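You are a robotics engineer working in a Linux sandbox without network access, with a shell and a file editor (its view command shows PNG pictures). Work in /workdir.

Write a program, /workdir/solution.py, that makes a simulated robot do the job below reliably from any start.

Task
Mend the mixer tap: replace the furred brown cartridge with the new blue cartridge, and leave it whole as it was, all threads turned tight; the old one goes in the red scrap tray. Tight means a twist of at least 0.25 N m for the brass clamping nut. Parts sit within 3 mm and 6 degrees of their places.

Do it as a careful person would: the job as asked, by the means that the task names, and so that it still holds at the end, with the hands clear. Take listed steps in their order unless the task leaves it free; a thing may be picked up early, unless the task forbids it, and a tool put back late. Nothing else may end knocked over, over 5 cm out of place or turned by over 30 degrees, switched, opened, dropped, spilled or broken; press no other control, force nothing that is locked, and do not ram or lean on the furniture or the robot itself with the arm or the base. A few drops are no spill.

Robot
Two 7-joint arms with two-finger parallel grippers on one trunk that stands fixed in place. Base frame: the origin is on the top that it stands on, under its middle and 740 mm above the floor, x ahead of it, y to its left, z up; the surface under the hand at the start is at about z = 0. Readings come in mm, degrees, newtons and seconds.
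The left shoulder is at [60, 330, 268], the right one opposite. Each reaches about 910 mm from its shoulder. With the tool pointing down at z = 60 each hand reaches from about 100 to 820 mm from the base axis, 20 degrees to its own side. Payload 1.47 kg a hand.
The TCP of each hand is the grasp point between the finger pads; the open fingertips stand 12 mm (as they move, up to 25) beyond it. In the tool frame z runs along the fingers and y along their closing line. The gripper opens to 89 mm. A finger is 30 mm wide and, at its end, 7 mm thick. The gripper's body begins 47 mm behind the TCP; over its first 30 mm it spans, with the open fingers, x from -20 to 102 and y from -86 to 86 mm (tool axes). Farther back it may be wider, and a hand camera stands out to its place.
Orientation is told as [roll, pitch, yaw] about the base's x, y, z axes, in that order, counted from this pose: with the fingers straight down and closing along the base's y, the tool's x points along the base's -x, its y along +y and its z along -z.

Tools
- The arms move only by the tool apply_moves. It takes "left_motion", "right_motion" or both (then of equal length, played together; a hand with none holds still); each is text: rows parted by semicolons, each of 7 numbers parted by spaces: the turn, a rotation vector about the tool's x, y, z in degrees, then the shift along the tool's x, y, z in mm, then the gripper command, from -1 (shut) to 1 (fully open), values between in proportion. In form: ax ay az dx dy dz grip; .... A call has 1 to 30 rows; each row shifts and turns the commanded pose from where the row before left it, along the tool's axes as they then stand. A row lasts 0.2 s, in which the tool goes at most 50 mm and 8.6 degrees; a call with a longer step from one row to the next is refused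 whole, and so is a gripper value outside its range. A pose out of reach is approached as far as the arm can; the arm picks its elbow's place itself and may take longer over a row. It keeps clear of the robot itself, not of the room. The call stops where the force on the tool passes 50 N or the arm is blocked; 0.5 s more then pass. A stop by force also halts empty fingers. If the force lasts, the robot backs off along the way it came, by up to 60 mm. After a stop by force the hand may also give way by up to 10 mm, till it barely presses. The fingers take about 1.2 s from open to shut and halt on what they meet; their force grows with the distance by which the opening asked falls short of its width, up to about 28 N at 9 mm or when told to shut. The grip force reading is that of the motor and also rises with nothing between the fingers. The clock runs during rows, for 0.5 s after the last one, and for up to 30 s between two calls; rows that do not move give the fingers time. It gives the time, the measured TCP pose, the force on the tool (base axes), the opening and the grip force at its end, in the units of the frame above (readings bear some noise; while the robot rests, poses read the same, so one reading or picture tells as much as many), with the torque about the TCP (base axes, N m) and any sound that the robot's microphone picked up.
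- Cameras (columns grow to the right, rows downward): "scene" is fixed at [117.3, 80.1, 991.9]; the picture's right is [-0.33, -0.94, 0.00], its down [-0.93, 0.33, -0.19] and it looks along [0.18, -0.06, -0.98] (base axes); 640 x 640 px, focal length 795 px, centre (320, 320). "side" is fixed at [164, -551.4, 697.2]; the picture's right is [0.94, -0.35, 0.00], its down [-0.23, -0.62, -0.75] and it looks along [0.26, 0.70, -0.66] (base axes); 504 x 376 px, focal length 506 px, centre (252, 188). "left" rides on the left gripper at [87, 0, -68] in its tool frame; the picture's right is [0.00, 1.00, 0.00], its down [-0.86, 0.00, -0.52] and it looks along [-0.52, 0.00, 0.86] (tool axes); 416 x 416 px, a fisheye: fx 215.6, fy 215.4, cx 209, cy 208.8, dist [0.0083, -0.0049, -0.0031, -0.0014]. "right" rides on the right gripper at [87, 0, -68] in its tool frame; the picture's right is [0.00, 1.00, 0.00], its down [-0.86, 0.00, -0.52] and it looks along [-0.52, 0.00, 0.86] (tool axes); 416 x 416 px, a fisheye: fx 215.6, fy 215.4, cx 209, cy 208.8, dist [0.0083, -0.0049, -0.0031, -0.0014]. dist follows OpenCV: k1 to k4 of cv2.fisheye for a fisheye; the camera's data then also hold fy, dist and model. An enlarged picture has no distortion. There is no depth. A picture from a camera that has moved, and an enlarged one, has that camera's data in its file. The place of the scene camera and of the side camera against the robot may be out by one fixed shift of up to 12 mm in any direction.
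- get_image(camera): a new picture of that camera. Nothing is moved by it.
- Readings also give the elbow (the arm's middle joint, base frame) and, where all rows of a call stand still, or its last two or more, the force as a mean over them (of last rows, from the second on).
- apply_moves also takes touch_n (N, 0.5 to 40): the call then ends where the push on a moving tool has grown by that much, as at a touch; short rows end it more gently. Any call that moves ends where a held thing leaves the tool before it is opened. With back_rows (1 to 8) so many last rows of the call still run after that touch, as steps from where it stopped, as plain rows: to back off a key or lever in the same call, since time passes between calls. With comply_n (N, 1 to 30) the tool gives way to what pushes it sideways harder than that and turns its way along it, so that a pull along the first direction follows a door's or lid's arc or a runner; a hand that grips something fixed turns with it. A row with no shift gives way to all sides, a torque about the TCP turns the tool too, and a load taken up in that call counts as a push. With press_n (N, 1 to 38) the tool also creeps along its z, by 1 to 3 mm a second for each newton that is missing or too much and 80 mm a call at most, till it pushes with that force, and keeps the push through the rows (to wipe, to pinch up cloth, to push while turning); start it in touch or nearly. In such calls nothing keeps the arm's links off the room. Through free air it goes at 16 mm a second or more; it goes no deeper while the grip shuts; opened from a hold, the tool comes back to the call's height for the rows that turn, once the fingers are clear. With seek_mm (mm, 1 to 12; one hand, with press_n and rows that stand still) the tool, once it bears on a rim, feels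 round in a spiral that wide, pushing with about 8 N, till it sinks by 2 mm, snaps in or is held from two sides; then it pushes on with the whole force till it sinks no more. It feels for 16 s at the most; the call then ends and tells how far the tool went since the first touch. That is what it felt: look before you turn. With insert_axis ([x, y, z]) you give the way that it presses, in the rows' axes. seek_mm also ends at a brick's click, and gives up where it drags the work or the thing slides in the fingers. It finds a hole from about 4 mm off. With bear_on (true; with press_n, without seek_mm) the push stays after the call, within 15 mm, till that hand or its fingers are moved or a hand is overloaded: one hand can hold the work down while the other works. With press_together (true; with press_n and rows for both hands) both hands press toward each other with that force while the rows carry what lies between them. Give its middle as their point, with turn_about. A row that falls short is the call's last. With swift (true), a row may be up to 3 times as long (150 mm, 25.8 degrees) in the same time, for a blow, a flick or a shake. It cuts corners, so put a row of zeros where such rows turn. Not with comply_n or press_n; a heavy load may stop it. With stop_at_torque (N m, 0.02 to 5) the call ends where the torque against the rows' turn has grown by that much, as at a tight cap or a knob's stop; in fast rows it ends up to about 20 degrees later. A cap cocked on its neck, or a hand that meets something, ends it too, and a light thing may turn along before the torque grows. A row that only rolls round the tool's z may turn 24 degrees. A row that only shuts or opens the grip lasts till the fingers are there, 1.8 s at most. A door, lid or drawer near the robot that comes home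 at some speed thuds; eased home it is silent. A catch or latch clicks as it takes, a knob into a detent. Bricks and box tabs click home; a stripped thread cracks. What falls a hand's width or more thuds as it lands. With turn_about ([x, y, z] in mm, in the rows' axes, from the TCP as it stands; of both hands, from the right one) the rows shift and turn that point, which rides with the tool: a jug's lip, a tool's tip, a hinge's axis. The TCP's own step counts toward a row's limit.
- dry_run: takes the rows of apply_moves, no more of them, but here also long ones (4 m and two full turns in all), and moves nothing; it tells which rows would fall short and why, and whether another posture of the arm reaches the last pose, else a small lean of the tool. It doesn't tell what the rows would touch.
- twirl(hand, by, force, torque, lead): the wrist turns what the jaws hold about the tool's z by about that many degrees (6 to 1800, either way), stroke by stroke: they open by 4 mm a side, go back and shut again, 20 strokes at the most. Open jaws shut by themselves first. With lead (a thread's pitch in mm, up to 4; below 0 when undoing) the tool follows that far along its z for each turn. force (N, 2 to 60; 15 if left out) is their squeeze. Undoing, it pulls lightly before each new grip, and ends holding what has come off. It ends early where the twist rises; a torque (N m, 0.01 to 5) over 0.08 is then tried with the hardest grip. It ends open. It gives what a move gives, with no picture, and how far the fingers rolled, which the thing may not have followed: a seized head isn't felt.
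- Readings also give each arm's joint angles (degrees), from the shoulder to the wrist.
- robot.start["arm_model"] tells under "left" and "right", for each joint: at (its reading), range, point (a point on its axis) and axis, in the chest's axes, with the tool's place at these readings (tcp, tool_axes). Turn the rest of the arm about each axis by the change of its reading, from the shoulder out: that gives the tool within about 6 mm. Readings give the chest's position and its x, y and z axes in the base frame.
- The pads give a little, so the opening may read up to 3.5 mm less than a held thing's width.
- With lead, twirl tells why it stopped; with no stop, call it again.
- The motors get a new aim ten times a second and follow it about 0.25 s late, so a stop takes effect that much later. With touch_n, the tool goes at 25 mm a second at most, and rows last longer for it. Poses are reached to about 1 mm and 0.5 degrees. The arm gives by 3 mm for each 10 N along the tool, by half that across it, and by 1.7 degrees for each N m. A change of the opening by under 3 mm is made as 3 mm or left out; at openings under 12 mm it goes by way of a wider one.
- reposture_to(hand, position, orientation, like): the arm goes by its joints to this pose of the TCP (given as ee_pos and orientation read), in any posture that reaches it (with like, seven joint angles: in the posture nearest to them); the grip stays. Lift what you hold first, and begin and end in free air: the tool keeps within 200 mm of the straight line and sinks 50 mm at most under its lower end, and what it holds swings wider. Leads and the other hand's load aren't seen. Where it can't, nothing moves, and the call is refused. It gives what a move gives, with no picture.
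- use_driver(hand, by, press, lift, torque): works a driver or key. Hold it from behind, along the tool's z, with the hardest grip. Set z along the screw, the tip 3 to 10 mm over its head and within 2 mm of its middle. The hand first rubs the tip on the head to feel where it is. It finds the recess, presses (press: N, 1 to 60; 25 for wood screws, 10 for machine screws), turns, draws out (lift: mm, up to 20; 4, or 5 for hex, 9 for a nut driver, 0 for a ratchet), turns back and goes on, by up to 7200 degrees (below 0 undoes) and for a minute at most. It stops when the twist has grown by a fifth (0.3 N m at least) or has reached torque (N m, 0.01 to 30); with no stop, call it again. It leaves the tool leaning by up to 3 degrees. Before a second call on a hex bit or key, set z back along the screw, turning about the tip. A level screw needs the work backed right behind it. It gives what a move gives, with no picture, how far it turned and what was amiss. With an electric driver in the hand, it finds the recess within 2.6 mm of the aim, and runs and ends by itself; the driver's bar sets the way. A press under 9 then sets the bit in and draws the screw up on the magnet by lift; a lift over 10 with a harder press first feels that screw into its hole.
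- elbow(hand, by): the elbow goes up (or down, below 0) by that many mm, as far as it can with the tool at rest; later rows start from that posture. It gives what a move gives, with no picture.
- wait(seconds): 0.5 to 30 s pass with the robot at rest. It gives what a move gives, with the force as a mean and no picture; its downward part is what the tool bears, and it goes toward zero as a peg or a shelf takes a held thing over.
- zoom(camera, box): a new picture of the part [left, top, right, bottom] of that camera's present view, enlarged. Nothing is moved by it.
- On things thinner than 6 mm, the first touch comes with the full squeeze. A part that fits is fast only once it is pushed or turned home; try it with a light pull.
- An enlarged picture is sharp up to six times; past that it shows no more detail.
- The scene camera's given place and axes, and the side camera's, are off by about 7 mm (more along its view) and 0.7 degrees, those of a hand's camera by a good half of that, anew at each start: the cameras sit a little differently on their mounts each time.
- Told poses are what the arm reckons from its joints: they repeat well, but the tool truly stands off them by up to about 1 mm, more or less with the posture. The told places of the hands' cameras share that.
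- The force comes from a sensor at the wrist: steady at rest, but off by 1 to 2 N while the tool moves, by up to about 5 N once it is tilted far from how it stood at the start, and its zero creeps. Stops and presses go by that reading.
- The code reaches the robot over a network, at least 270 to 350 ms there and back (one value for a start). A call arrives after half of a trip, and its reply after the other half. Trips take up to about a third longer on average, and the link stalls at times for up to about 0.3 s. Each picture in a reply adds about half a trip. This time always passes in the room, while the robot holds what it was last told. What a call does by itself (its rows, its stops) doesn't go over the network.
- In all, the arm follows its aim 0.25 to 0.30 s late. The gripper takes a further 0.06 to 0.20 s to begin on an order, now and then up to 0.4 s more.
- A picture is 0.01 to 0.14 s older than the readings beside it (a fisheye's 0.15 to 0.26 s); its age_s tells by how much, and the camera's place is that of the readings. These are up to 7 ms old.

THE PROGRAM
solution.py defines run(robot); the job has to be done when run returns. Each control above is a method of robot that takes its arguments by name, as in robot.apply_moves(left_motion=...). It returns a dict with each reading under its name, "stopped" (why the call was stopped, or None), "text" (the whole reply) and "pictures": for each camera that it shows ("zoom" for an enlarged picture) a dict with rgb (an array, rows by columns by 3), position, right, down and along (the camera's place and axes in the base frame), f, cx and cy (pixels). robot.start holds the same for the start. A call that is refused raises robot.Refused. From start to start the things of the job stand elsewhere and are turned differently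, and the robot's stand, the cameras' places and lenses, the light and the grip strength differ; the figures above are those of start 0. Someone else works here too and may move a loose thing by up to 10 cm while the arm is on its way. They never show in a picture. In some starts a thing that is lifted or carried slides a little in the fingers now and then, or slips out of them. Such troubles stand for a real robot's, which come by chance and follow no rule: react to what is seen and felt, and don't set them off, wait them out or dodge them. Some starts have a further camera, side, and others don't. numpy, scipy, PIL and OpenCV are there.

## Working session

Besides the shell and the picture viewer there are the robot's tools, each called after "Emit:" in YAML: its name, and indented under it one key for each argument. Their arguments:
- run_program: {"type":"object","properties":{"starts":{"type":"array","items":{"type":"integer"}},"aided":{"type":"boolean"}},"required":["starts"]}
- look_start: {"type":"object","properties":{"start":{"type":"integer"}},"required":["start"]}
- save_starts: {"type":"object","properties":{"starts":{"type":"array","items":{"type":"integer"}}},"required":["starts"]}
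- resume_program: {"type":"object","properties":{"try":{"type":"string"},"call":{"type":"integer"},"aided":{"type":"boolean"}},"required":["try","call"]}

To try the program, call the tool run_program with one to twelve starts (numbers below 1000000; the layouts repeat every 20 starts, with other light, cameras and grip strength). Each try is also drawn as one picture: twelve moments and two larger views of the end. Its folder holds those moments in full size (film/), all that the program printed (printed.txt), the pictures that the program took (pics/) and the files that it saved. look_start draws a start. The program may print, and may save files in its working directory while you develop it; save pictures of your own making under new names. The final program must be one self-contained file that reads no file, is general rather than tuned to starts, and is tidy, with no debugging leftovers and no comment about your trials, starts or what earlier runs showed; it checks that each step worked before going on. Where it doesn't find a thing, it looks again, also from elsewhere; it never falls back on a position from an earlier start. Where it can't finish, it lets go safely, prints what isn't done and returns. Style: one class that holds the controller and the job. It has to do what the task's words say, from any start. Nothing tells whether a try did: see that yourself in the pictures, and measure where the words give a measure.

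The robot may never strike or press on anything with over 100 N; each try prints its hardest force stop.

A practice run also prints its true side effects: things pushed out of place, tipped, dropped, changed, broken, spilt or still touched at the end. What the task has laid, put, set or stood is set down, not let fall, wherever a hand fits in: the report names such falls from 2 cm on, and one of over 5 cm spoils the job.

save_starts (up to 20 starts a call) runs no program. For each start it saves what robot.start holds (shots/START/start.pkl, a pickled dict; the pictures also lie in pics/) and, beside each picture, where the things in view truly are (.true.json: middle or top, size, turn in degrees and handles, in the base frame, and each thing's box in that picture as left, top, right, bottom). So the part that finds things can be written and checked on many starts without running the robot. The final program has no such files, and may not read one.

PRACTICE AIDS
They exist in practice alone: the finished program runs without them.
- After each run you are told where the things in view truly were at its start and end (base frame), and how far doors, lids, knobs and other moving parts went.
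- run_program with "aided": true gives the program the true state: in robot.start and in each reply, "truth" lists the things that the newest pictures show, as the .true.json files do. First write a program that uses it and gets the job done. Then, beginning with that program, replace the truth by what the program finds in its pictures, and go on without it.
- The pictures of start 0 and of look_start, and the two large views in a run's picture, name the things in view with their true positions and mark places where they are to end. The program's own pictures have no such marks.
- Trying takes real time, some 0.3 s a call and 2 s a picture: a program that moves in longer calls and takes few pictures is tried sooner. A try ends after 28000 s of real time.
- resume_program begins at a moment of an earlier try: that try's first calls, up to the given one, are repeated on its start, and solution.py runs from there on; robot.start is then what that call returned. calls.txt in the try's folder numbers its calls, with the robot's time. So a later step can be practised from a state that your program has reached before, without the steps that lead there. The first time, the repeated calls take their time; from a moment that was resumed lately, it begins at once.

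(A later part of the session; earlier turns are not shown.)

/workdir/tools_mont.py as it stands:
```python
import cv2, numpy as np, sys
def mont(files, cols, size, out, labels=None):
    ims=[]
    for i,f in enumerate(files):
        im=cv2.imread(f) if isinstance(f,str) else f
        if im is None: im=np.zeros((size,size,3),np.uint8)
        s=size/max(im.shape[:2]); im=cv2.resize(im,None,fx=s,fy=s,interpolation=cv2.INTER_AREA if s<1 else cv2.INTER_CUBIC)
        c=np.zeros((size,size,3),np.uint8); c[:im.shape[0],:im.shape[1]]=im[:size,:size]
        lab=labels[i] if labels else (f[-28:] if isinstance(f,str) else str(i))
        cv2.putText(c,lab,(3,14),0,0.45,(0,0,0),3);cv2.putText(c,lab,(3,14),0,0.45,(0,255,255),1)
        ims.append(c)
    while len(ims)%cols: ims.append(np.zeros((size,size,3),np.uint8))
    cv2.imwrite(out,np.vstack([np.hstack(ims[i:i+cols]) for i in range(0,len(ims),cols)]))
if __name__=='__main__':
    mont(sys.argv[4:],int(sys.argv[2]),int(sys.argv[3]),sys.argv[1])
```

View /workdir/v/a.png

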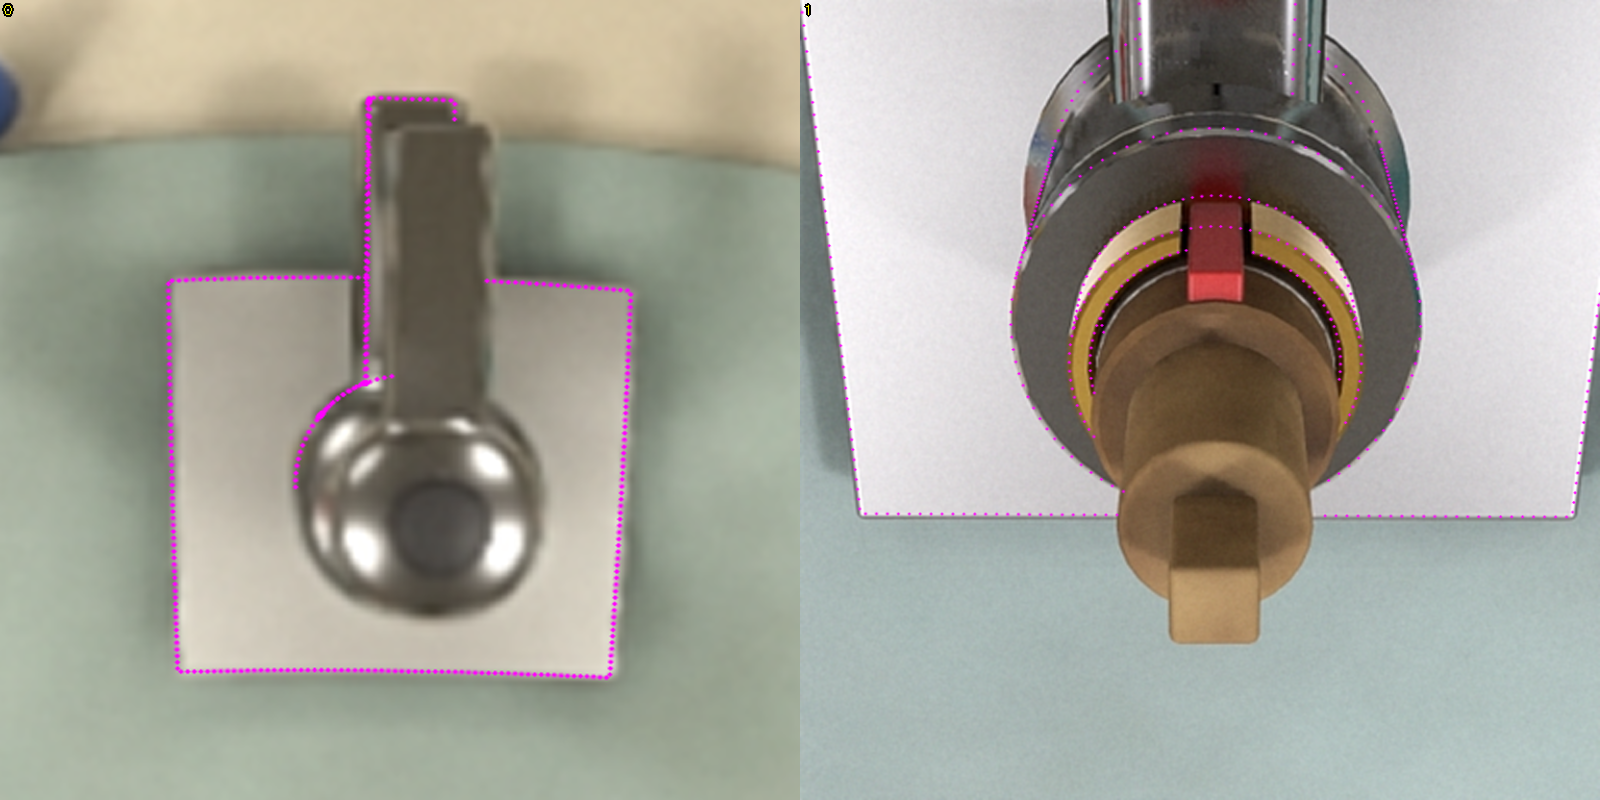

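```bash
cd /workdir; ls; ls dev runs | head -80; cat dev/vis.py
```

```text
aid1.py
aid2.py
base.py
dev
e1.py
e10.py
e11.py
e12.py
e13.py
e2.py
e3.py
e4.py
e5.py
e6.py
e7.py
e8.py
e9.py
mk.sh
pics
runs
shots
solution.py
start0
tools_mont.py
v
dev:
cal.pkl
data.py
shapes.py
shapes0.py
t1.py
t10.py
t11.py
t2.py
t3.py
t4.py
t5.py
t6.py
t7.py
t8.py
t9.py
vis.py

runs:
002_start0
003_start0
004_start0
005_start0
006_start0
007_start0
008_start0
009_start0
010_start0
011_start0
012_start0
013_start0
014_start1
015_start1
015_start2
015_start3
015_start4
016_start10
016_start11
016_start12
016_start13
016_start14
016_start15
016_start2
016_start5
016_start6
016_start7
016_start8
016_start9
017_start7
018_start7
import cv2
import numpy as np
from types import SimpleNamespace
from scipy.ndimage import gaussian_filter1d, maximum_filter1d
from scipy.spatial.transform import Rotation

UP = np.array([0.0, 0.0, 1.0])


def unit(v):
    return v / np.maximum(np.linalg.norm(v, axis=-1, keepdims=True), 1e-9)


def pose(at=(0, 0, 0), roll=0.0, pitch=0.0, yaw=0.0):
    """A 4 x 4 placement from a point and turns in degrees about the fixed x, y and z."""
    m = np.eye(4)
    m[:3, :3] = Rotation.from_euler('xyz', [roll, pitch, yaw], degrees=True).as_matrix()
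    m[:3, 3] = at
    return m


def place(m, points):
    return np.asarray(points, float) @ m[:3, :3].T + m[:3, 3]


def lathe(profile, sides=48):
    """The rings of a turned solid; the (radius, height) profile runs out along its foot, up and in."""
    angle = np.arange(sides) * 2 * np.pi / sides
    return np.array([np.stack([r * np.cos(angle), r * np.sin(angle), np.full(sides, z)], 1) for r, z in profile])


def block(x, y, z):
    """The rings of a box with the given ranges."""
    rim = np.array([[x[1], y[0]], [x[1], y[1]], [x[0], y[1]], [x[0], y[0]]], float)
    middle = np.tile(rim.mean(0), (4, 1))
    return np.array([np.c_[ring, np.full(4, h)] for ring, h in ((middle, z[0]), (rim, z[0]), (rim, z[1]), (middle, z[1]))])


def mesh(*solids, mirror=False):
    """Faces of the solids, and short pieces of all their edges with the normals on either side."""
    faces, normals, edges = [], [], []
    for rings in solids:
        beside = np.roll(rings, -1, 1)
        quads = np.stack([rings[:-1], beside[:-1], beside[1:], rings[1:]], 2)
        normal = unit(np.cross(quads[:, :, 2] - quads[:, :, 0], quads[:, :, 3] - quads[:, :, 1]))
        faces.append(quads.reshape(-1, 4, 3))
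        normals.append(normal.reshape(-1, 3))
        edges.append(np.stack([rings[:-1], beside[:-1], np.roll(normal, 1, 0), normal], 2).reshape(-1, 4, 3))
        edges.append(np.stack([rings[:-1], rings[1:], np.roll(normal, 1, 1), normal], 2).reshape(-1, 4, 3))
    edges = np.concatenate(edges)
    span = edges[:, 1] - edges[:, 0]
    count = np.ceil(np.linalg.norm(span, axis=1) / 2.0).astype(int)
    which = np.repeat(np.arange(len(edges)), count)
    share = np.concatenate([(np.arange(n) + 0.5) / n for n in count if n])
    sides = edges[which, 2:]
    return SimpleNamespace(faces=np.concatenate(faces), normals=np.concatenate(normals), sides=sides,
                           points=edges[which, 0] + span[which] * share[:, None],
                           steps=span[which] / count[which, None],
                           sharp=np.sum(sides[:, 0] * sides[:, 1], 1) < 0.85, mirror=mirror)


def hidden(shape, at, eye, points):
    """Which of the points a shape at this placement hides from the eye."""
    back = np.linalg.inv(at)
    eye = place(back, eye)
    rays = place(back, points) - eye
    depth = np.sum((shape.faces[:, 0] - eye) * shape.normals, 1)
    faces, normals, depth = shape.faces[depth < 0] - eye, shape.normals[depth < 0], depth[depth < 0]
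    walls = np.cross(faces, np.roll(faces, -1, 1)).astype(np.float32)
    inside = np.ones((len(rays), len(faces)), bool)
    for k in range(4):
        inside &= rays.astype(np.float32) @ walls[:, k].T <= 0
    reach = 1 - 0.8 / np.linalg.norm(rays, axis=1)
    return np.any(inside & (depth > (rays @ normals.T) * reach[:, None]), 1)


def outline(shape, at, view, others=()):
    """Points and steps along the edges of a shape that show in a view."""
    eye = view.frame[:3, 3]
    gaze = unit(place(np.linalg.inv(at), eye) - shape.points)
    facing = np.einsum('nkj,nj->nk', shape.sides, gaze)
    front = facing > 0
    keep = (front[:, 0] != front[:, 1]) | (shape.sharp & front[:, 0])
    if shape.mirror:
        skyward = (2 * facing[..., None] * shape.sides - gaze[:, None]) @ at[2, :3] > -0.1
        keep |= front[:, 0] & (skyward[:, 0] != skyward[:, 1])
    points, steps = place(at, shape.points[keep]), shape.steps[keep] @ at[:3, :3].T
    for other, other_at in [(shape, at), *others]:
        seen = ~hidden(other, other_at, eye, points)
        points, steps = points[seen], steps[seen]
    return points, steps


def make_view(picture, mend=np.eye(4)):
    """A picture with its camera's placement, mended by a correction in the camera's own axes."""
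    frame = np.eye(4)
    axes = np.array([picture['right'], picture['down'], picture['along']], float).T
    frame[:3, :3] = Rotation.from_matrix(axes).as_matrix()
    frame[:3, 3] = picture['position']
    rgb = np.asarray(picture['rgb'], np.float32)
    return SimpleNamespace(rgb=rgb, tone=cv2.GaussianBlur(np.log(rgb + 25), (0, 0), 0.8), frame=frame @ mend,
                           focal=np.array([picture['f'], picture.get('fy', picture['f'])]),
                           centre=np.array([picture['cx'], picture['cy']]) - 0.5,
                           dist=picture['dist'] if picture.get('model') == 'fisheye' else None)


def project(view, points):
    local = (np.asarray(points, float) - view.frame[:3, 3]) @ view.frame[:3, :3]
    if view.dist is None:
        return view.centre + view.focal * local[..., :2] / np.maximum(local[..., 2:], 1e-6)
    angle = np.arctan2(np.linalg.norm(local[..., :2], axis=-1), local[..., 2])
    bent = angle * (1 + sum(k * angle ** (2 * i + 2) for i, k in enumerate(view.dist)))
    return view.centre + view.focal * unit(local[..., :2]) * bent[..., None]


def sample(image, pixels):
    pixels = pixels.astype(np.float32)
    return cv2.remap(image, pixels[..., 0], pixels[..., 1], cv2.INTER_LINEAR, borderMode=cv2.BORDER_REPLICATE)


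def edge_profiles(view, points, steps, reach):
    """How much like an edge the picture looks at each pixel across the given edge pieces."""
    pixels = project(view, points)
    along = project(view, points + steps) - pixels
    across = unit(along)[:, ::-1] * [1, -1]
    line = pixels[:, None] + across[:, None] * np.arange(-reach, reach + 1)[:, None]
    tones = sum(sample(view.tone, line + k * unit(along)[:, None]) for k in (-3, -1, 1, 3)) / 4
    slope = np.linalg.norm(np.gradient(tones, axis=1), axis=2)
    crest = np.maximum(slope - gaussian_filter1d(slope, 3.0, axis=1), 0)
    inside = np.all((line > 1) & (line < np.array(view.rgb.shape[1::-1]) - 2), 2)
    return crest / (crest + 0.02) * inside, across, np.linalg.norm(along, axis=1) * inside[:, reach]


def nudge(at, pivot, change):
    """A placement after a shift (mm) and a turn (degrees, about the pivot) along the base axes."""
    m = np.eye(4)
    m[:3, :3] = Rotation.from_rotvec(change[3:], degrees=True).as_matrix()
    m[:3, 3] = pivot + change[:3] - m[:3, :3] @ pivot
    return m @ at


def fit(shape, at, views, freedom, others=()):
    """Lays a shape's edges on those in the views. The rows of freedom are the likely errors of the guess,
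    as a shift and a turn. Gives the placement, the mean edge strength and the edges' length in mm."""
    rng = np.random.default_rng(0)
    freedom = np.asarray(freedom, float)
    middle = (shape.points.min(0) + shape.points.max(0)) / 2
    total = np.zeros(len(freedom))
    for spread in (1.0, 0.4, 0.15):
        pivot = place(at, middle)
        seen = []
        for view in views:
            points, steps = outline(shape, at, view, others)
            moves = freedom[:, None, :3] + np.cross(np.radians(freedom[:, None, 3:]), points - pivot)
            flow = (project(view, points + moves * 0.01) - project(view, points)) * 100
            seen.append((view, points, steps, flow))
        scale = np.sqrt(np.mean(np.concatenate([np.sum(flow ** 2, (0, 2)) for *_, flow in seen])) / 2)
        reach = int(np.clip(3 * spread * scale, 8, 90))
        rows = []
        for view, points, steps, flow in seen:
            profile, across, length = edge_profiles(view, points, steps, reach)
            size = np.linalg.norm(points - view.frame[:3, 3], axis=1) / view.focal[0]
            rows.append((profile, np.sum(flow * across, 2).T, length * size))
        profile, gain, length = (np.concatenate(column) for column in zip(*rows))
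        weight = length / max(length.sum(), 1.0)
        mean, cover = np.zeros(len(freedom)), np.eye(len(freedom)) * spread ** 2
        for _ in range(9):
            blur = 0.3 * np.sqrt(np.mean(np.sum(gain @ cover * gain, 1)))
            soft = gaussian_filter1d(maximum_filter1d(profile, 1 + 2 * int(blur / 2), axis=1), max(blur, 0.3), axis=1)
            tries = rng.multivariate_normal(mean, cover, 400)
            grid = np.stack(np.broadcast_arrays(tries @ gain.T + reach, np.arange(len(gain))), 2)
            worth = sample(soft.astype(np.float32), grid) @ weight - 0.002 * np.sum((tries + total) ** 2, 1)
            best = tries[np.argsort(-worth)[:40]]
            mean, cover = best.mean(0), 0.8 * np.atleast_2d(np.cov(best.T)) + 0.2 * cover
        total += mean
        at = nudge(at, pivot, mean @ freedom)
    return at, float(worth.max()), float(length.sum())


def edge_maps(view, slack):
    """Edge strength for eight directions, stacked one below the other and widened by some pixels."""
    du, dv = np.gradient(view.tone, axis=1), np.gradient(view.tone, axis=0)
    size = 1 + 2 * int(slack)
    maps = []
    for angle in np.arange(8) * np.pi / 8:
        c, s = np.cos(angle), np.sin(angle)
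        slope = np.linalg.norm(du * c + dv * s, axis=2) - np.linalg.norm(dv * c - du * s, axis=2)
        crest = np.maximum(slope - cv2.GaussianBlur(np.maximum(slope, 0), (0, 0), 3.0), 0)
        strength = cv2.GaussianBlur((crest / (crest + 0.03)).astype(np.float32), (0, 0), 0.7)
        strength = cv2.GaussianBlur(cv2.dilate(strength, np.ones((size, size))), (0, 0), 0.3 + slack / 2)
        strength[[0, -1]] = strength[:, [0, -1]] = 0
        maps.append(strength)
    return np.concatenate(maps)


def sweep(shape, guesses, view, reach, step=1.5, others=()):
    """Slides each guess over the level plane; gives the placements with the best edges first."""
    distance = np.linalg.norm(guesses[0][:3, 3] - view.frame[:3, 3])
    maps = edge_maps(view, 0.5 * step * view.focal[0] / distance)
    height, width = view.rgb.shape[:2]
    line = np.arange(-reach, reach + step / 2, step)
    shifts = np.stack(np.broadcast_arrays(line[:, None], line, 0.0), 2).reshape(-1, 3)
    shifts = shifts[np.linalg.norm(shifts, axis=1) <= reach + step / 2]
    found = []
    for at in guesses:
        points, steps = outline(shape, at, view, others)
        along = project(view, points + steps) - project(view, points)
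        run = np.cumsum(np.linalg.norm(along, axis=1))
        pick = np.searchsorted(run, (np.arange(120) + 0.5) / 120 * run[-1])
        layer = np.round(np.arctan2(-along[pick, 0], along[pick, 1]) * 8 / np.pi) % 8
        pixels = np.clip(project(view, points[pick] + shifts[:, None]), 0, [width - 1, height - 1])
        pixels[..., 1] += layer * height
        worth = sample(maps, pixels).mean(1)
        found.append((worth.max(), pose(shifts[worth.argmax()]) @ at))
    return [at for _, at in sorted(found, key=lambda item: -item[0])]
```

```bash
cd /workdir; cat dev/shapes.py; cat dev/data.py; cat dev/t2.py
```

```text
from vis import *


def shoulder(radius, start, inner, top):
    return [(inner + (radius - inner) * np.cos(a), start + (top - start) * np.sin(a)) for a in np.linspace(0, np.pi / 2, 9)]


def bar(x, section):
    """The rings of a prism along x with the given (y, z) corners."""
    rim = np.array(section, float)
    middle = np.tile(rim.mean(0), (len(rim), 1))
    return np.array([np.c_[np.full(len(rim), at), ring] for ring, at in ((middle, x[0]), (rim, x[0]), (rim, x[1]), (middle, x[1]))])


def block(x, y, z):
    return bar(x, [(y[1], z[0]), (y[1], z[1]), (y[0], z[1]), (y[0], z[0])])


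CART = mesh(lathe([(0, 0), (15, 0), (15, 35), (10.5, 35), (10.5, 62), (0, 62)]),
            block((-4.5, 4.5), (-4.5, 4.5), (62, 78.1)), block((14.5, 18.4), (-3.25, 3.25), (9.7, 34.3)))
SH = dict(
    cap=mesh(lathe([(0, 7), (5.5, 7), (5.5, 0), (9.5, 0), (9.5, 12), (7.5, 14), (0, 14)])),
    ring=mesh(lathe([(11.9, 0), (17.25, 0), (18, 0.75), (18, 11.25), (17.25, 12), (11.9, 12), (11.15, 11.25), (11.15, 0.75), (11.9, 0)])),
    dome=mesh(lathe([(25.2, 0), (27.7, 0), *shoulder(27.7, 34.4, 21.3, 40.5), (11.85, 41.1), (11.85, 37), (25.2, 37), (25.2, 0)]), mirror=True),
    nut=mesh(lathe([(23, 0), (24.7, 0), (24.7, 24), (23, 24), (23, 0)], 6),
             lathe([(19.5, 0), (21.3, 0), (21.3, 28.4), (20.6, 29.1), (12, 29.1), (11.3, 28.4), (19.5, 26), (19.5, 0)])),
    lever=mesh(lathe([(0, 0), (20.9, 0), *shoulder(20.9, 19.8, 15.5, 24.9), (5, 24.9), (5, 30), (4, 31), (0, 31)]),
               block((15, 76.8), (-8.1, 8.1), (16.5, 22.5)), mirror=True),
    blue=CART, brown=CART)


def tip(gap):
    return float(np.interp(gap, [0, 12, 20, 30, 40, 50, 60, 75, 89], [25.0, 25.6, 25.7, 25.3, 24.6, 23.3, 21.4, 17.5, 12.3]))


def fingers(gap):
    end, half = tip(gap), gap / 2
    return mesh(block((-15.5, 15.5), (half, half + 7), (-45, end)), block((-15.5, 15.5), (-half - 7, -half), (-45, end)))
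import pickle,glob,cv2,numpy as np,sys,time
sys.path.insert(0,'/workdir')
from tools_mont import mont
from vis import *
RUNS=[d for d in sorted(glob.glob('/workdir/runs/01[56]_start*')) if d[-10:]!='015_start2']
_c={}
def shots(d,tag=None):
    if d not in _c: _c[d]=pickle.load(open(d+'/log.pkl','rb'))[1]
    return [s for s in _c[d] if tag is None or s['tag']==tag]
def pic(d,s):
    p=dict(s['cam']); p['rgb']=cv2.imread(d+'/'+s['file'])[...,::-1].copy(); return p
def axis(s,n):
    t=s['truth'][n]; k=np.radians(t['yaw']-90); off={'lever':28.6,'blue':1.7,'brown':1.7}.get(n,0)
    return np.array(t['centre'][:2])-off*np.array([np.cos(k),np.sin(k)])
def tpose(s,n):
    t=s['truth'][n]; return pose([*axis(s,n),t['foot_top_z'][0]],yaw=t['yaw']-90)
def tool(s): return pose(s['pos'],*s['ori'])@np.diag([-1.,1,-1,1])
def draw(view,items,scale=1,others=()):
    im=cv2.resize(view.rgb[...,::-1].astype(np.uint8),None,fx=scale,fy=scale,interpolation=cv2.INTER_CUBIC)
    for sh,at in items:
        P,S=outline(sh,at,view,others)
        for u in project(view,P): cv2.circle(im,tuple(int(round(v*16)) for v in (u+0.5)*scale-0.5),14,(255,0,255),-1,cv2.LINE_AA,4)
    return im
def free(*v): return np.diag(np.array(v,float))[np.array(v)>0]
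from data import *
from scipy.optimize import least_squares
cap=mesh(lathe([(0,0),(9.5,0),(9.5,12.2),(7.7,14),(0,14)]))
cal={}
for d in RUNS:
    obs=[]
    for s in shots(d,'cal'):
        v=make_view(pic(d,s)); T=tpose(s,'cap')
        at=sweep(cap,[T],v,16,1.0)[0]
        at,w,L=fit(cap,at,[v],free(2,2,3,0,0,0))
        obs.append((v.frame,place(np.linalg.inv(v.frame),place(at,[0,0,10])),w))
    def res(x,zprior):
        M=pose(x[:3],*x[3:6]); out=[]
        for F,q,w in obs:
            e=place(np.linalg.inv(F@M),x[6:9]+T[:3,3]+[0,0,10])-q; u=unit(q); out+=list((e-0.7*u*(e@u))/0.15)
        return np.r_[out,x[:3]/6,x[3:6]/0.4,x[8]/zprior]
    r=least_squares(res,np.zeros(9),args=(20,)); r2=least_squares(res,np.zeros(9),args=(0.5,))
    print(d[-8:],np.round(r.x,2),'rms',round(np.sqrt(np.mean(r.fun[:15]**2))*0.15,2),'|',np.round(r2.x,2),np.round(min(o[2] for o in obs),2))
    cal[d]=pose(r2.x[:3],*r2.x[3:6]); cal[d,0]=r2.x[6:9]
pickle.dump(cal,open('cal.pkl','wb'))
```

```bash
cd /workdir; cat base.py; cat aid2.py
```

```text
import numpy as np, cv2, pickle, math
from scipy.spatial.transform import Rotation as Rot

R0 = np.diag([-1.0, 1.0, -1.0])
def ori2R(o): return Rot.from_euler('xyz', o, degrees=True).as_matrix() @ R0
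def R2ori(R): return Rot.from_matrix(R @ R0).as_euler('xyz', degrees=True)

class B:
    def __init__(s, robot):
        s.r = robot; s.last = robot.start; s.n = 0
        s.grip = {h: min(1.0, s.last[h+'_finger_gap']/44.5-1) for h in ('left','right')}
    def pose(s, h): return np.array(s.last[h+'_ee_pos'], float), ori2R(s.last[h+'_orientation'])
    def call(s, name, **k):
        r = getattr(s.r, name)(**k)
        if 'left_ee_pos' in r: s.last = r
        if 'truth' in r: s.truth = r['truth']
        return r
    def show(s, h, tag=''):
        l = s.last
        print(tag, 't', l['t'], 'pos', l[h+'_ee_pos'], 'ori', l[h+'_orientation'], 'F', l[h+'_force'], 'T', l[h+'_ft_torque'], 'gap', l[h+'_finger_gap'], 'ff', l[h+'_finger_force'], 'j7', l[h+'_joint angles'][6], (l['stopped'] or '')[:90], [x for x in l['text'].split('\n') if x.startswith('heard')] or '')
    def rows(s, h, p, R, step=45, astep=8, grip=None):
        p0, Ra = s.pose(h)
        rv = Rot.from_matrix(Ra.T @ R).as_rotvec(degrees=True)
        n = max(1, int(np.ceil(max(np.linalg.norm(p-p0)/step, np.linalg.norm(rv)/astep))))
        out = []; Rc = Ra
        if grip is not None: s.grip[h] = grip
        for i in range(n):
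            d = Rc.T @ ((p-p0)/n)
            out.append(list(rv/n)+list(d)+[s.grip[h]])
            Rc = Rc @ Rot.from_rotvec(rv/n, degrees=True).as_matrix()
        return out
    def send(s, h, rows, **k):
        r = None
        for i in range(0, len(rows), 30):
            r = s.call('apply_moves', **{h+'_motion': '; '.join(' '.join('%.3f' % v for v in row) for row in rows[i:i+30])}, **k)
            if r['stopped']: break
        return r
    def go(s, h, p, ori=None, step=45, astep=8, grip=None, **k):
        R = s.pose(h)[1] if ori is None else (ori2R(ori) if np.ndim(ori) == 1 else ori)
        return s.send(h, s.rows(h, np.array(p, float), R, step, astep, grip), **k)
    def jaws(s, h, gap):
        s.grip[h] = float(np.clip(gap/44.5-1, -1, 1))
        return s.send(h, [[0]*6+[s.grip[h]]])
    def save(s, pic, name):
        cv2.imwrite(name+'.png', pic['rgb'][..., ::-1])
        pickle.dump(pic, open(name+'.pkl', 'wb'))
    def img(s, cam, name=None):
        r = s.call('get_image', camera=cam); pic = r['pictures'][cam]
        if name: s.save(pic, name)
        return pic
    def zoom(s, cam, box, name=None):
        r = s.call('zoom', camera=cam, box=[int(round(b)) for b in box]); pic = r['pictures']['zoom']
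        if name: s.save(pic, name)
        return pic
    def zoomat(s, cam, P, half, name=None):
        pic = s.cam(cam)
        u = proj(pic, P)
        return s.zoom(cam, [u[0]-half, u[1]-half, u[0]+half, u[1]+half], name)
    def cam(s, cam):
        if not hasattr(s,'cams'): s.cams={}
        if cam not in s.cams:
            pic = s.r.start['pictures'].get(cam); src=s.r.start
            if pic is None: pic = s.img(cam); src=s.last
            s.cams[cam]=(pic,src)
        pic,src = s.cams[cam]; pic=dict(pic)
        if cam in ('left', 'right'):
            p0 = np.array(src[cam+'_ee_pos']); Ra = ori2R(src[cam+'_orientation'])
            p, R = s.pose(cam)
            M = R @ Ra.T
            pic['position'] = p + M @ (np.array(pic['position'])-p0)
            for k in ('right', 'down', 'along'): pic[k] = M @ np.array(pic[k])
        return pic

def proj(pic, P):
    P = np.asarray(P, float) - np.asarray(pic['position'])
    x, y, z = P @ np.asarray(pic['right']), P @ np.asarray(pic['down']), P @ np.asarray(pic['along'])
    if pic.get('model') == 'fisheye':
        r = np.hypot(x, y); th = np.arctan2(r, z); k = pic['dist']
        td = th*(1+k[0]*th**2+k[1]*th**4+k[2]*th**6+k[3]*th**8); sc = td/np.maximum(r, 1e-9)
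        return np.stack([pic['cx']+pic['f']*x*sc, pic['cy']+pic['fy']*y*sc], -1)
    return np.stack([pic['cx']+pic['f']*x/z, pic['cy']+pic.get('fy', pic['f'])*y/z], -1)

def tip(g): return float(np.interp(g, [0,12,20,30,40,50,60,75,89], [25.0,25.6,25.7,25.3,24.6,23.3,21.4,17.5,12.3]))
def truth(b, pat=''):
    for t in getattr(b,'truth',[]):
        if pat in t['name'] and 'centre' in t and t['name'].split()[-1] not in ('board','leaflet','towel','t-shirt'): print('    TRUE', t['name'], t['centre'], t.get('size'), 'yaw', t.get('yaw'), 'tilt', t.get('tilt'), t.get('foot_top_z'))
def extra(r):
    return [l for l in r['text'].split('\n') if not l.startswith(('left_','right_','chest','t:'))]

def take(b,h,xy,ztip,w,O,hi=230,open_=16,pulls=4,tag=''):
    b.go(h,[*b.pose(h)[0][:2],hi])
    b.go(h,[*xy,hi],O,grip=min(1,(w+open_)/44.5-1)); b.go(h,[*xy,hi],O)
    b.img(h,tag+'_pre')
    b.go(h,[*xy,ztip+tip(w)+8],O,step=15); b.go(h,[*xy,ztip+tip(w)],O,step=5); b.show(h,tag+' at')
    b.jaws(h,0); b.show(h,tag+' grip')
    for i in range(pulls):
        r=b.send(h,[[0,0,0,0,0,-1,-1]]*2+[[0,0,0,0,0,0,-1]]*2); b.show(h,'pull'); print(extra(r)[1:])
        if abs(r[h+'_force'][2])>15: return False
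    return True
def put(b,h,xy,ztcp,O,w,hi=230):
    b.go(h,[*b.pose(h)[0][:2],hi],step=15)
    b.go(h,[*xy,hi],O); b.go(h,[*xy,ztcp+6],O,step=25)
    r=b.go(h,[*xy,ztcp-6],O,step=1.5,touch_n=3); b.show(h,'put'); print(extra(r)[1:])
    b.jaws(h,min(89,w+16))
    b.go(h,[*xy,ztcp+60],O)
import numpy as np, cv2, pickle, math
from scipy.spatial.transform import Rotation as Rot
R0 = np.diag([-1.0, 1.0, -1.0])
def ori2R(o): return Rot.from_euler('xyz', o, degrees=True).as_matrix() @ R0
def tip(g): return float(np.interp(g, [0,12,20,30,40,50,60,75,89], [25.0,25.6,25.7,25.3,24.6,23.3,21.4,17.5,12.3]))
def proj(pic, P):
    P = np.asarray(P, float) - np.asarray(pic['position'])
    x, y, z = P @ np.asarray(pic['right']), P @ np.asarray(pic['down']), P @ np.asarray(pic['along'])
    r = np.hypot(x, y); th = np.arctan2(r, z); k = pic['dist']
    td = th*(1+k[0]*th**2+k[1]*th**4+k[2]*th**6+k[3]*th**8); sc = td/np.maximum(r, 1e-9)
    return np.stack([pic['cx']+pic['f']*x*sc, pic['cy']+pic['fy']*y*sc], -1)
class Lost(Exception): pass
# name: width, seat bottom z, tip height over bottom, height, press
PARTS=dict(cap=(19,162,2.5,14,18),lever=(41.5,137,4,31,28),ring=(36,123,2,12,3),dome=(55,82,16,41,24),nut=(42.5,86,6,29,4),brown=(21,74,42,78,5),blue=(21,74,42,78,5))
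KEY=dict(cap='lever cap',lever='tap lever',ring='ring',dome='dome',nut='nut',brown='brown',blue='blue',tray='tray')
class A:
    def __init__(s, robot):
        s.r=robot; s.last=robot.start; s.log=[]; s.shots=[]; s.truth={}; s.note(robot.start,'start',{})
        s.p=np.array(s.last['left_ee_pos']); s.o=np.array(s.last['left_orientation']); s.g=1.0; s.held=None
        s.cam0=robot.start['pictures']['left']; s.p0=s.p.copy(); s.R0=ori2R(s.o)
    def note(s,r,name,k):
        for t in r.get('truth',[]):
            if 'centre' in t:
                for n,key in KEY.items():
                    if key in t['name']: s.truth[n]=t
        s.log.append((name,k,{a:v for a,v in r.items() if a!='pictures'}))
    def call(s,name,**k):
        r=getattr(s.r,name)(**k); s.note(r,name,k)
        if 'left_ee_pos' in r: s.last=r
        return r
    def show(s,tag):
        l=s.last; x=''
        if s.held:
            t=s.truth[s.held]; d=ori2R(l['left_orientation']).T@(np.array(t['centre'])-l['left_ee_pos'])
            x='inhand %s yaw %.0f tilt %s'%(np.round(d,1),(t['yaw']-l['left_orientation'][2]+180)%360-180,t['tilt'])
        print(len(s.log)-1,tag,'t',l['t'],l['left_ee_pos'],l['left_orientation'],'F',l['left_force'],'Tz',l['left_ft_torque'][2],'gap',l['left_finger_gap'],(l['stopped'] or '')[:130],[x for x in l['text'].split('\n') if x.startswith('heard')] or '',x)
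    def path(s,*legs,**k):
        rows=[]; p,o=s.p.copy(),s.o.copy()
        for leg in legs:
            if leg[0]=='grip': s.g=float(np.clip(leg[1]/44.5-1,-1,1)); rows.append([0]*6+[s.g]); continue
            if leg[0]=='set': s.g=float(np.clip(leg[1]/44.5-1,-1,1)); continue
            q,oo,step=leg; q=np.array(q,float); oo=o if oo is None else np.array(oo if np.ndim(oo) else [0,0,oo],float)
            n=max(1,int(np.ceil(max(np.linalg.norm(q-p)/step,np.linalg.norm(oo-o)/8.3))))
            for i in range(n):
                Ra=ori2R(o+(oo-o)*i/n); Rb=ori2R(o+(oo-o)*(i+1)/n)
                rows.append([*Rot.from_matrix(Ra.T@Rb).as_rotvec(degrees=True),*(Ra.T@(q-p)/n),s.g])
            p,o=q,oo
        s.p,s.o=p,o
        return s.send(rows,**k)
    def send(s,rows,**k):
        o_before=getattr(s,'yaw_seen',0)
        for i in range(0,len(rows),30):
            r=s.call('apply_moves',left_motion='; '.join(' '.join('%.4f'%v for v in row) for row in rows[i:i+30]),**k)
            last=i+30>=len(rows) or r['stopped']
            if 'out of reach' in r['text']: print('REACH',[l for l in r['text'].split('\n') if 'reach' in l])
            if last:
                m=np.array(r['left_ee_pos']); mo=np.array(r['left_orientation']); mo[2]=s.o[2]+(mo[2]-s.o[2]+180)%360-180
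                if r['stopped'] and abs(mo[2]-s.o[2])>5: mo[2]=o_before+(mo[2]-o_before+ (330 if s.o[2]<o_before else 30))%360-(330 if s.o[2]<o_before else 30)
                e=m-s.p
                if r['stopped'] or 'press_n' in k: s.p[2]=m[2]; e[2]=0
                if np.abs(r['left_force']).max()<3 or r['stopped']: s.p=s.p+e*np.where(np.abs(e)>1.0,1,0.3)
                eo=mo-s.o; s.o=s.o+eo*np.where(np.abs(eo)>0.8,1,0.2)
                s.yaw_seen=s.o[2]
                break
        return r
    def keep(s,pic,tag):
        n='%03d_%s.png'%(len(s.shots),tag); cv2.imwrite(n,pic['rgb'][...,::-1])
        s.shots.append(dict(file=n,tag=tag,cam={k:v for k,v in pic.items() if k!='rgb'},pos=s.last['left_ee_pos'],ori=s.last['left_orientation'],gap=s.last['left_finger_gap'],truth=dict(s.truth),held=s.held))
    def img(s,tag,cam='left'): s.keep(s.call('get_image',camera=cam)['pictures'][cam],tag)
    def zoom(s,tag,P,rad):
        M=ori2R(s.last['left_orientation'])@s.R0.T; pic=dict(s.cam0)
        pic['position']=s.last['left_ee_pos']+M@(pic['position']-s.p0)
        for k in ('right','down','along'): pic[k]=M@pic[k]
        u=proj(pic,P); h=max(35,215*np.arctan(rad/np.linalg.norm(P-pic['position'])))
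        s.keep(s.call('zoom',camera='left',box=[int(u[0]-h),int(u[1]-h),int(u[0]+h),int(u[1]+h)])['pictures']['zoom'],tag)
    def axis(s,n):
        t=s.truth[n]; k=np.radians(t['yaw']-90); off={'lever':28.6,'blue':1.7,'brown':1.7}.get(n,0)
        return np.array(t['centre'][:2])-off*np.array([np.cos(k),np.sin(k)])
    def check(s,tag):
        s.show(tag)
        if s.last['left_finger_gap']<PARTS[s.held][0]-5 or 'le' in (s.last['stopped'] or '').split('): ')[-1][:0]: raise Lost()
    def inhand(s,tag):
        n=s.held; w,zs,up,H,f=PARTS[n]
        s.zoom(tag,s.p+[0,0,-tip(w)-up+H/2],max(w*0.5+12,H*0.55+3))
    def lift(s,n,yaw=0):
        w,zs,up,H,f=PARTS[n]; z=zs+up+tip(w); T=s.T
        s.path(('set',w+16),([*s.p[:2],max(s.p[2],z+H+10,190)],None,40),([*T,max(z+H+10,190)],yaw,40))
        s.zoom(n+'_seated',np.array([*T,zs+H/2]),max(w*0.5+12,H*0.55+3))
        s.path(([*T,z+6],None,20),([*T,z],None,6),('grip',0)); s.held=n; s.check(n+' grip'); s.inhand(n+'_gripped')
    def pull(s,n):
        w,zs,up,H,f=PARTS[n]; T=s.T; top={'cap':168,'brown':94}.get(n,152)+12+up+tip(w)
        s.path(([*T,s.p[2]+10],None,2),([*T,top],None,12)); s.check(n+' up'); s.inhand(n+'_up')
    def setdown(s,n,P,z0=10,yaw=None):
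        w,zs,up,H,f=PARTS[n]; z=z0+up+tip(w)
        s.path(([*P,s.p[2]],yaw,30)); s.check(n+' over')
        s.path(([*P,z+14],None,30)); s.check(n+' low')
        s.path(([*P,z-8],None,3),touch_n=3); s.check(n+' down'); s.held=None
        s.path(('grip',w+16),([*P,z+H+35],None,30)); s.img(n+'_parked'); print('   parked',s.truth[n]['centre'],s.truth[n]['tilt'])
    def fetch(s,n):
        w,zs,up,H,f=PARTS[n]; z=10+up+tip(w)
        s.path(([*s.p[:2],max(s.p[2],205)],None,40))
        if n=='blue': s.img('find_blue')
        P=s.axis(n)
        for i in range(4):
            t=s.truth[n]; print('   seen',n,t['centre'],t['yaw'],t['tilt'])
            if t['tilt']>20: raise Lost()
            z=t['foot_top_z'][0]+up+tip(w)
            yaw=(t['yaw']+90+15)%360-15
            if n in('cap','ring','dome'): yaw=20
            if n=='nut': yaw=(yaw-10)%60+10
            if yaw>310: yaw-=180
            s.path(('set',w+16),([*P,s.p[2]],yaw,40),([*P,z+H+25],None,40)); s.img(n+'_hover')
            Q=s.axis(n)
            if np.linalg.norm(Q-P)<3: break
            print('   MOVED',n,P,Q); P=Q; s.path(([*s.p[:2],205],None,40))
        s.zoom(n+'_stand',np.array([*P,10+H/2]),max(w*0.5+12,H*0.55+3))
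        s.path(([*P,z+6],None,20),([*P,z],None,6),('grip',0)); print('   at grip',s.truth[n]['centre']); s.held=n; s.check(n+' grip')
        return (s.truth[n]['yaw']-s.o[2])
    def fit(s,n,yaw=0):
        w,zs,up,H,f=PARTS[n]; T=s.T; topz={'cap':168,'blue':94}.get(n,152); top=topz+12+up+tip(w)
        s.path(([*s.p[:2],max(top,200)],None,30)); s.check(n+' lifted')
        s.inhand(n+'_lifted'); s.path(([*T,s.p[2]],yaw,30),([*T,top],None,15)); s.check(n+' over'); s.inhand(n+'_over')
        d=s.axis(n)-T
        if np.linalg.norm(d)>1.6: print('   correct',d); s.path(([*(T-d),top],None,15))
        z=zs+s.p[2]-s.truth[n]['foot_top_z'][0]
        s.path(([*s.p[:2],z-8],None,5),touch_n=4); s.check(n+' touch')
        if n=='nut': return
        s.send([[0]*6+[-1]]*8,press_n=f); s.check(n+' press')
        if s.truth[n]['foot_top_z'][0]>zs+0.6:
            s.send([[0]*6+[-1]]*8,press_n=f,seek_mm=4); s.check(n+' seek')
        s.held=None; s.path(('grip',w+16),([*T,max(z+H+10,190)],None,30))
        s.zoom(n+'_fitted',np.array([*T,zs+H/2]),max(w*0.5+12,H*0.55+3)); print('   fitted',s.truth[n])
    def spin(s,by,dz=0,step=15,**k):
        n=int(np.ceil(abs(by)/step)); s.o=s.o+[0,0,by]; s.p=s.p+[0,0,dz]
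        return s.send([[0,0,-by/n,0,0,-dz/n,s.g]]*n,**k)
    def job(s):
        s.T=T=s.axis('cap')
        rp=np.array(s.last['right_ee_pos']); d=ori2R(s.last['right_orientation']).T@(np.array([250,-420,420])-rp); n=int(np.linalg.norm(d)/45)+1
        s.call('apply_moves',right_motion='; '.join(['0 0 0 %.3f %.3f %.3f 1'%tuple(d/n)]*n))
        s.img('scene',cam='scene')
        if s.last['left_joint angles'][0]<20:
            s.path(([*s.p[:2],420],0,45))
            r=s.call('reposture_to',hand='left',position=[360,260,420],orientation=[0,0,0],like=[65,-42,-30,115,-20,100,-140]); print(r['text'])
            s.p=np.array(r['left_ee_pos']); s.o=np.array(r['left_orientation'])
        s.path(([*s.p[:2],max(s.p[2],340)],0,45),([370,110,340],0,45)); s.show('survey'); s.img('survey')
        C=np.array([*T,172])
        for o,dx,z in (([0,0,0],0,225),([0,0,100],0,225),([0,0,200],0,225),([0,-20,200],0,235),([15,0,100],40,260)):
            s.path(([T[0]+dx,T[1],z],o,45)); s.show('cal'); s.zoom('cal',C,20)
        s.path(([*T,225],0,45))
        park=dict(cap=T+[130,205],lever=T+[130,135],ring=T+[60,205],dome=T+[55,285],nut=T+[130,280])
        for n in ('cap','lever','ring','dome'):
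            s.lift(n); s.pull(n); s.setdown(n,park[n],yaw=0 if n=='lever' else 20)
        s.lift('nut')
        for k in range(4):
            if k: s.path(('grip',62)); s.spin(-300,step=20); s.path(('grip',0))
            else: s.spin(12,step=3); s.show('crack')
            a=288 if k==0 else 300 if k<3 else 240
            s.spin(a,a/240); s.show('undo')
        s.pull('nut'); s.setdown('nut',park['nut'],yaw=30)
        s.lift('brown'); s.pull('brown'); s.path(([*T,200],None,30)); s.img('find_tray')
        for i in range(2):
            P=np.array(s.truth['tray']['centre'][:2]); s.path(([*P,200 if i==0 else 150],90 if P[0]<200 else 0,30)); s.check('over tray'); s.img('tray'); print('   tray',s.truth['tray'])
        s.setdown('brown',np.array(s.truth['tray']['centre'][:2]),z0=s.truth['tray']['centre'][2]-11)
        rel=s.fetch('blue'); y=(-90-rel+90)%360-90; s.fit('blue',y)
        rel=s.fetch('nut'); y=(-90+12-rel-270)%60+270; s.fit('nut',y)
        for k in range(5):
            if k: s.path(('grip',62)); s.spin(300,step=20); s.path(('grip',0))
            r=s.spin(-300,step=12 if k<3 else 7.5,press_n=4,stop_at_torque=0.35); s.show('screw'); print('    ',s.truth['nut'])
            if r['stopped']: break
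        for k in range(3):
            s.spin(-1.5); s.show('tight')
        s.held=None; s.path(('grip',62),([*T,190],None,30)); s.zoom('nut_fitted',np.array([*T,100]),35); print('   fitted',s.truth['nut'])
        for n in ('dome','ring','lever','cap'):
            rel=s.fetch(n); s.fit(n,(-90-rel+90)%360-90 if n=='lever' else 0)
        s.path(([*T,300],None,40))
def run(robot):
    a=A(robot)
    try: a.job()
    except Lost:
        print('LOST',a.held, a.last['text'].split('\n')[-3:]); 
        a.img('lost'); a.call('wait',seconds=1.5); a.held=None
        a.path(([*a.p[:2],340],None,40),('set',89),([370,110,340],0,45)); a.img('survey'); a.img('scene',cam='scene')
        for n,t in a.truth.items(): print(n,t)
    finally:
        pickle.dump((a.log,a.shots),open('log.pkl','wb'))
```

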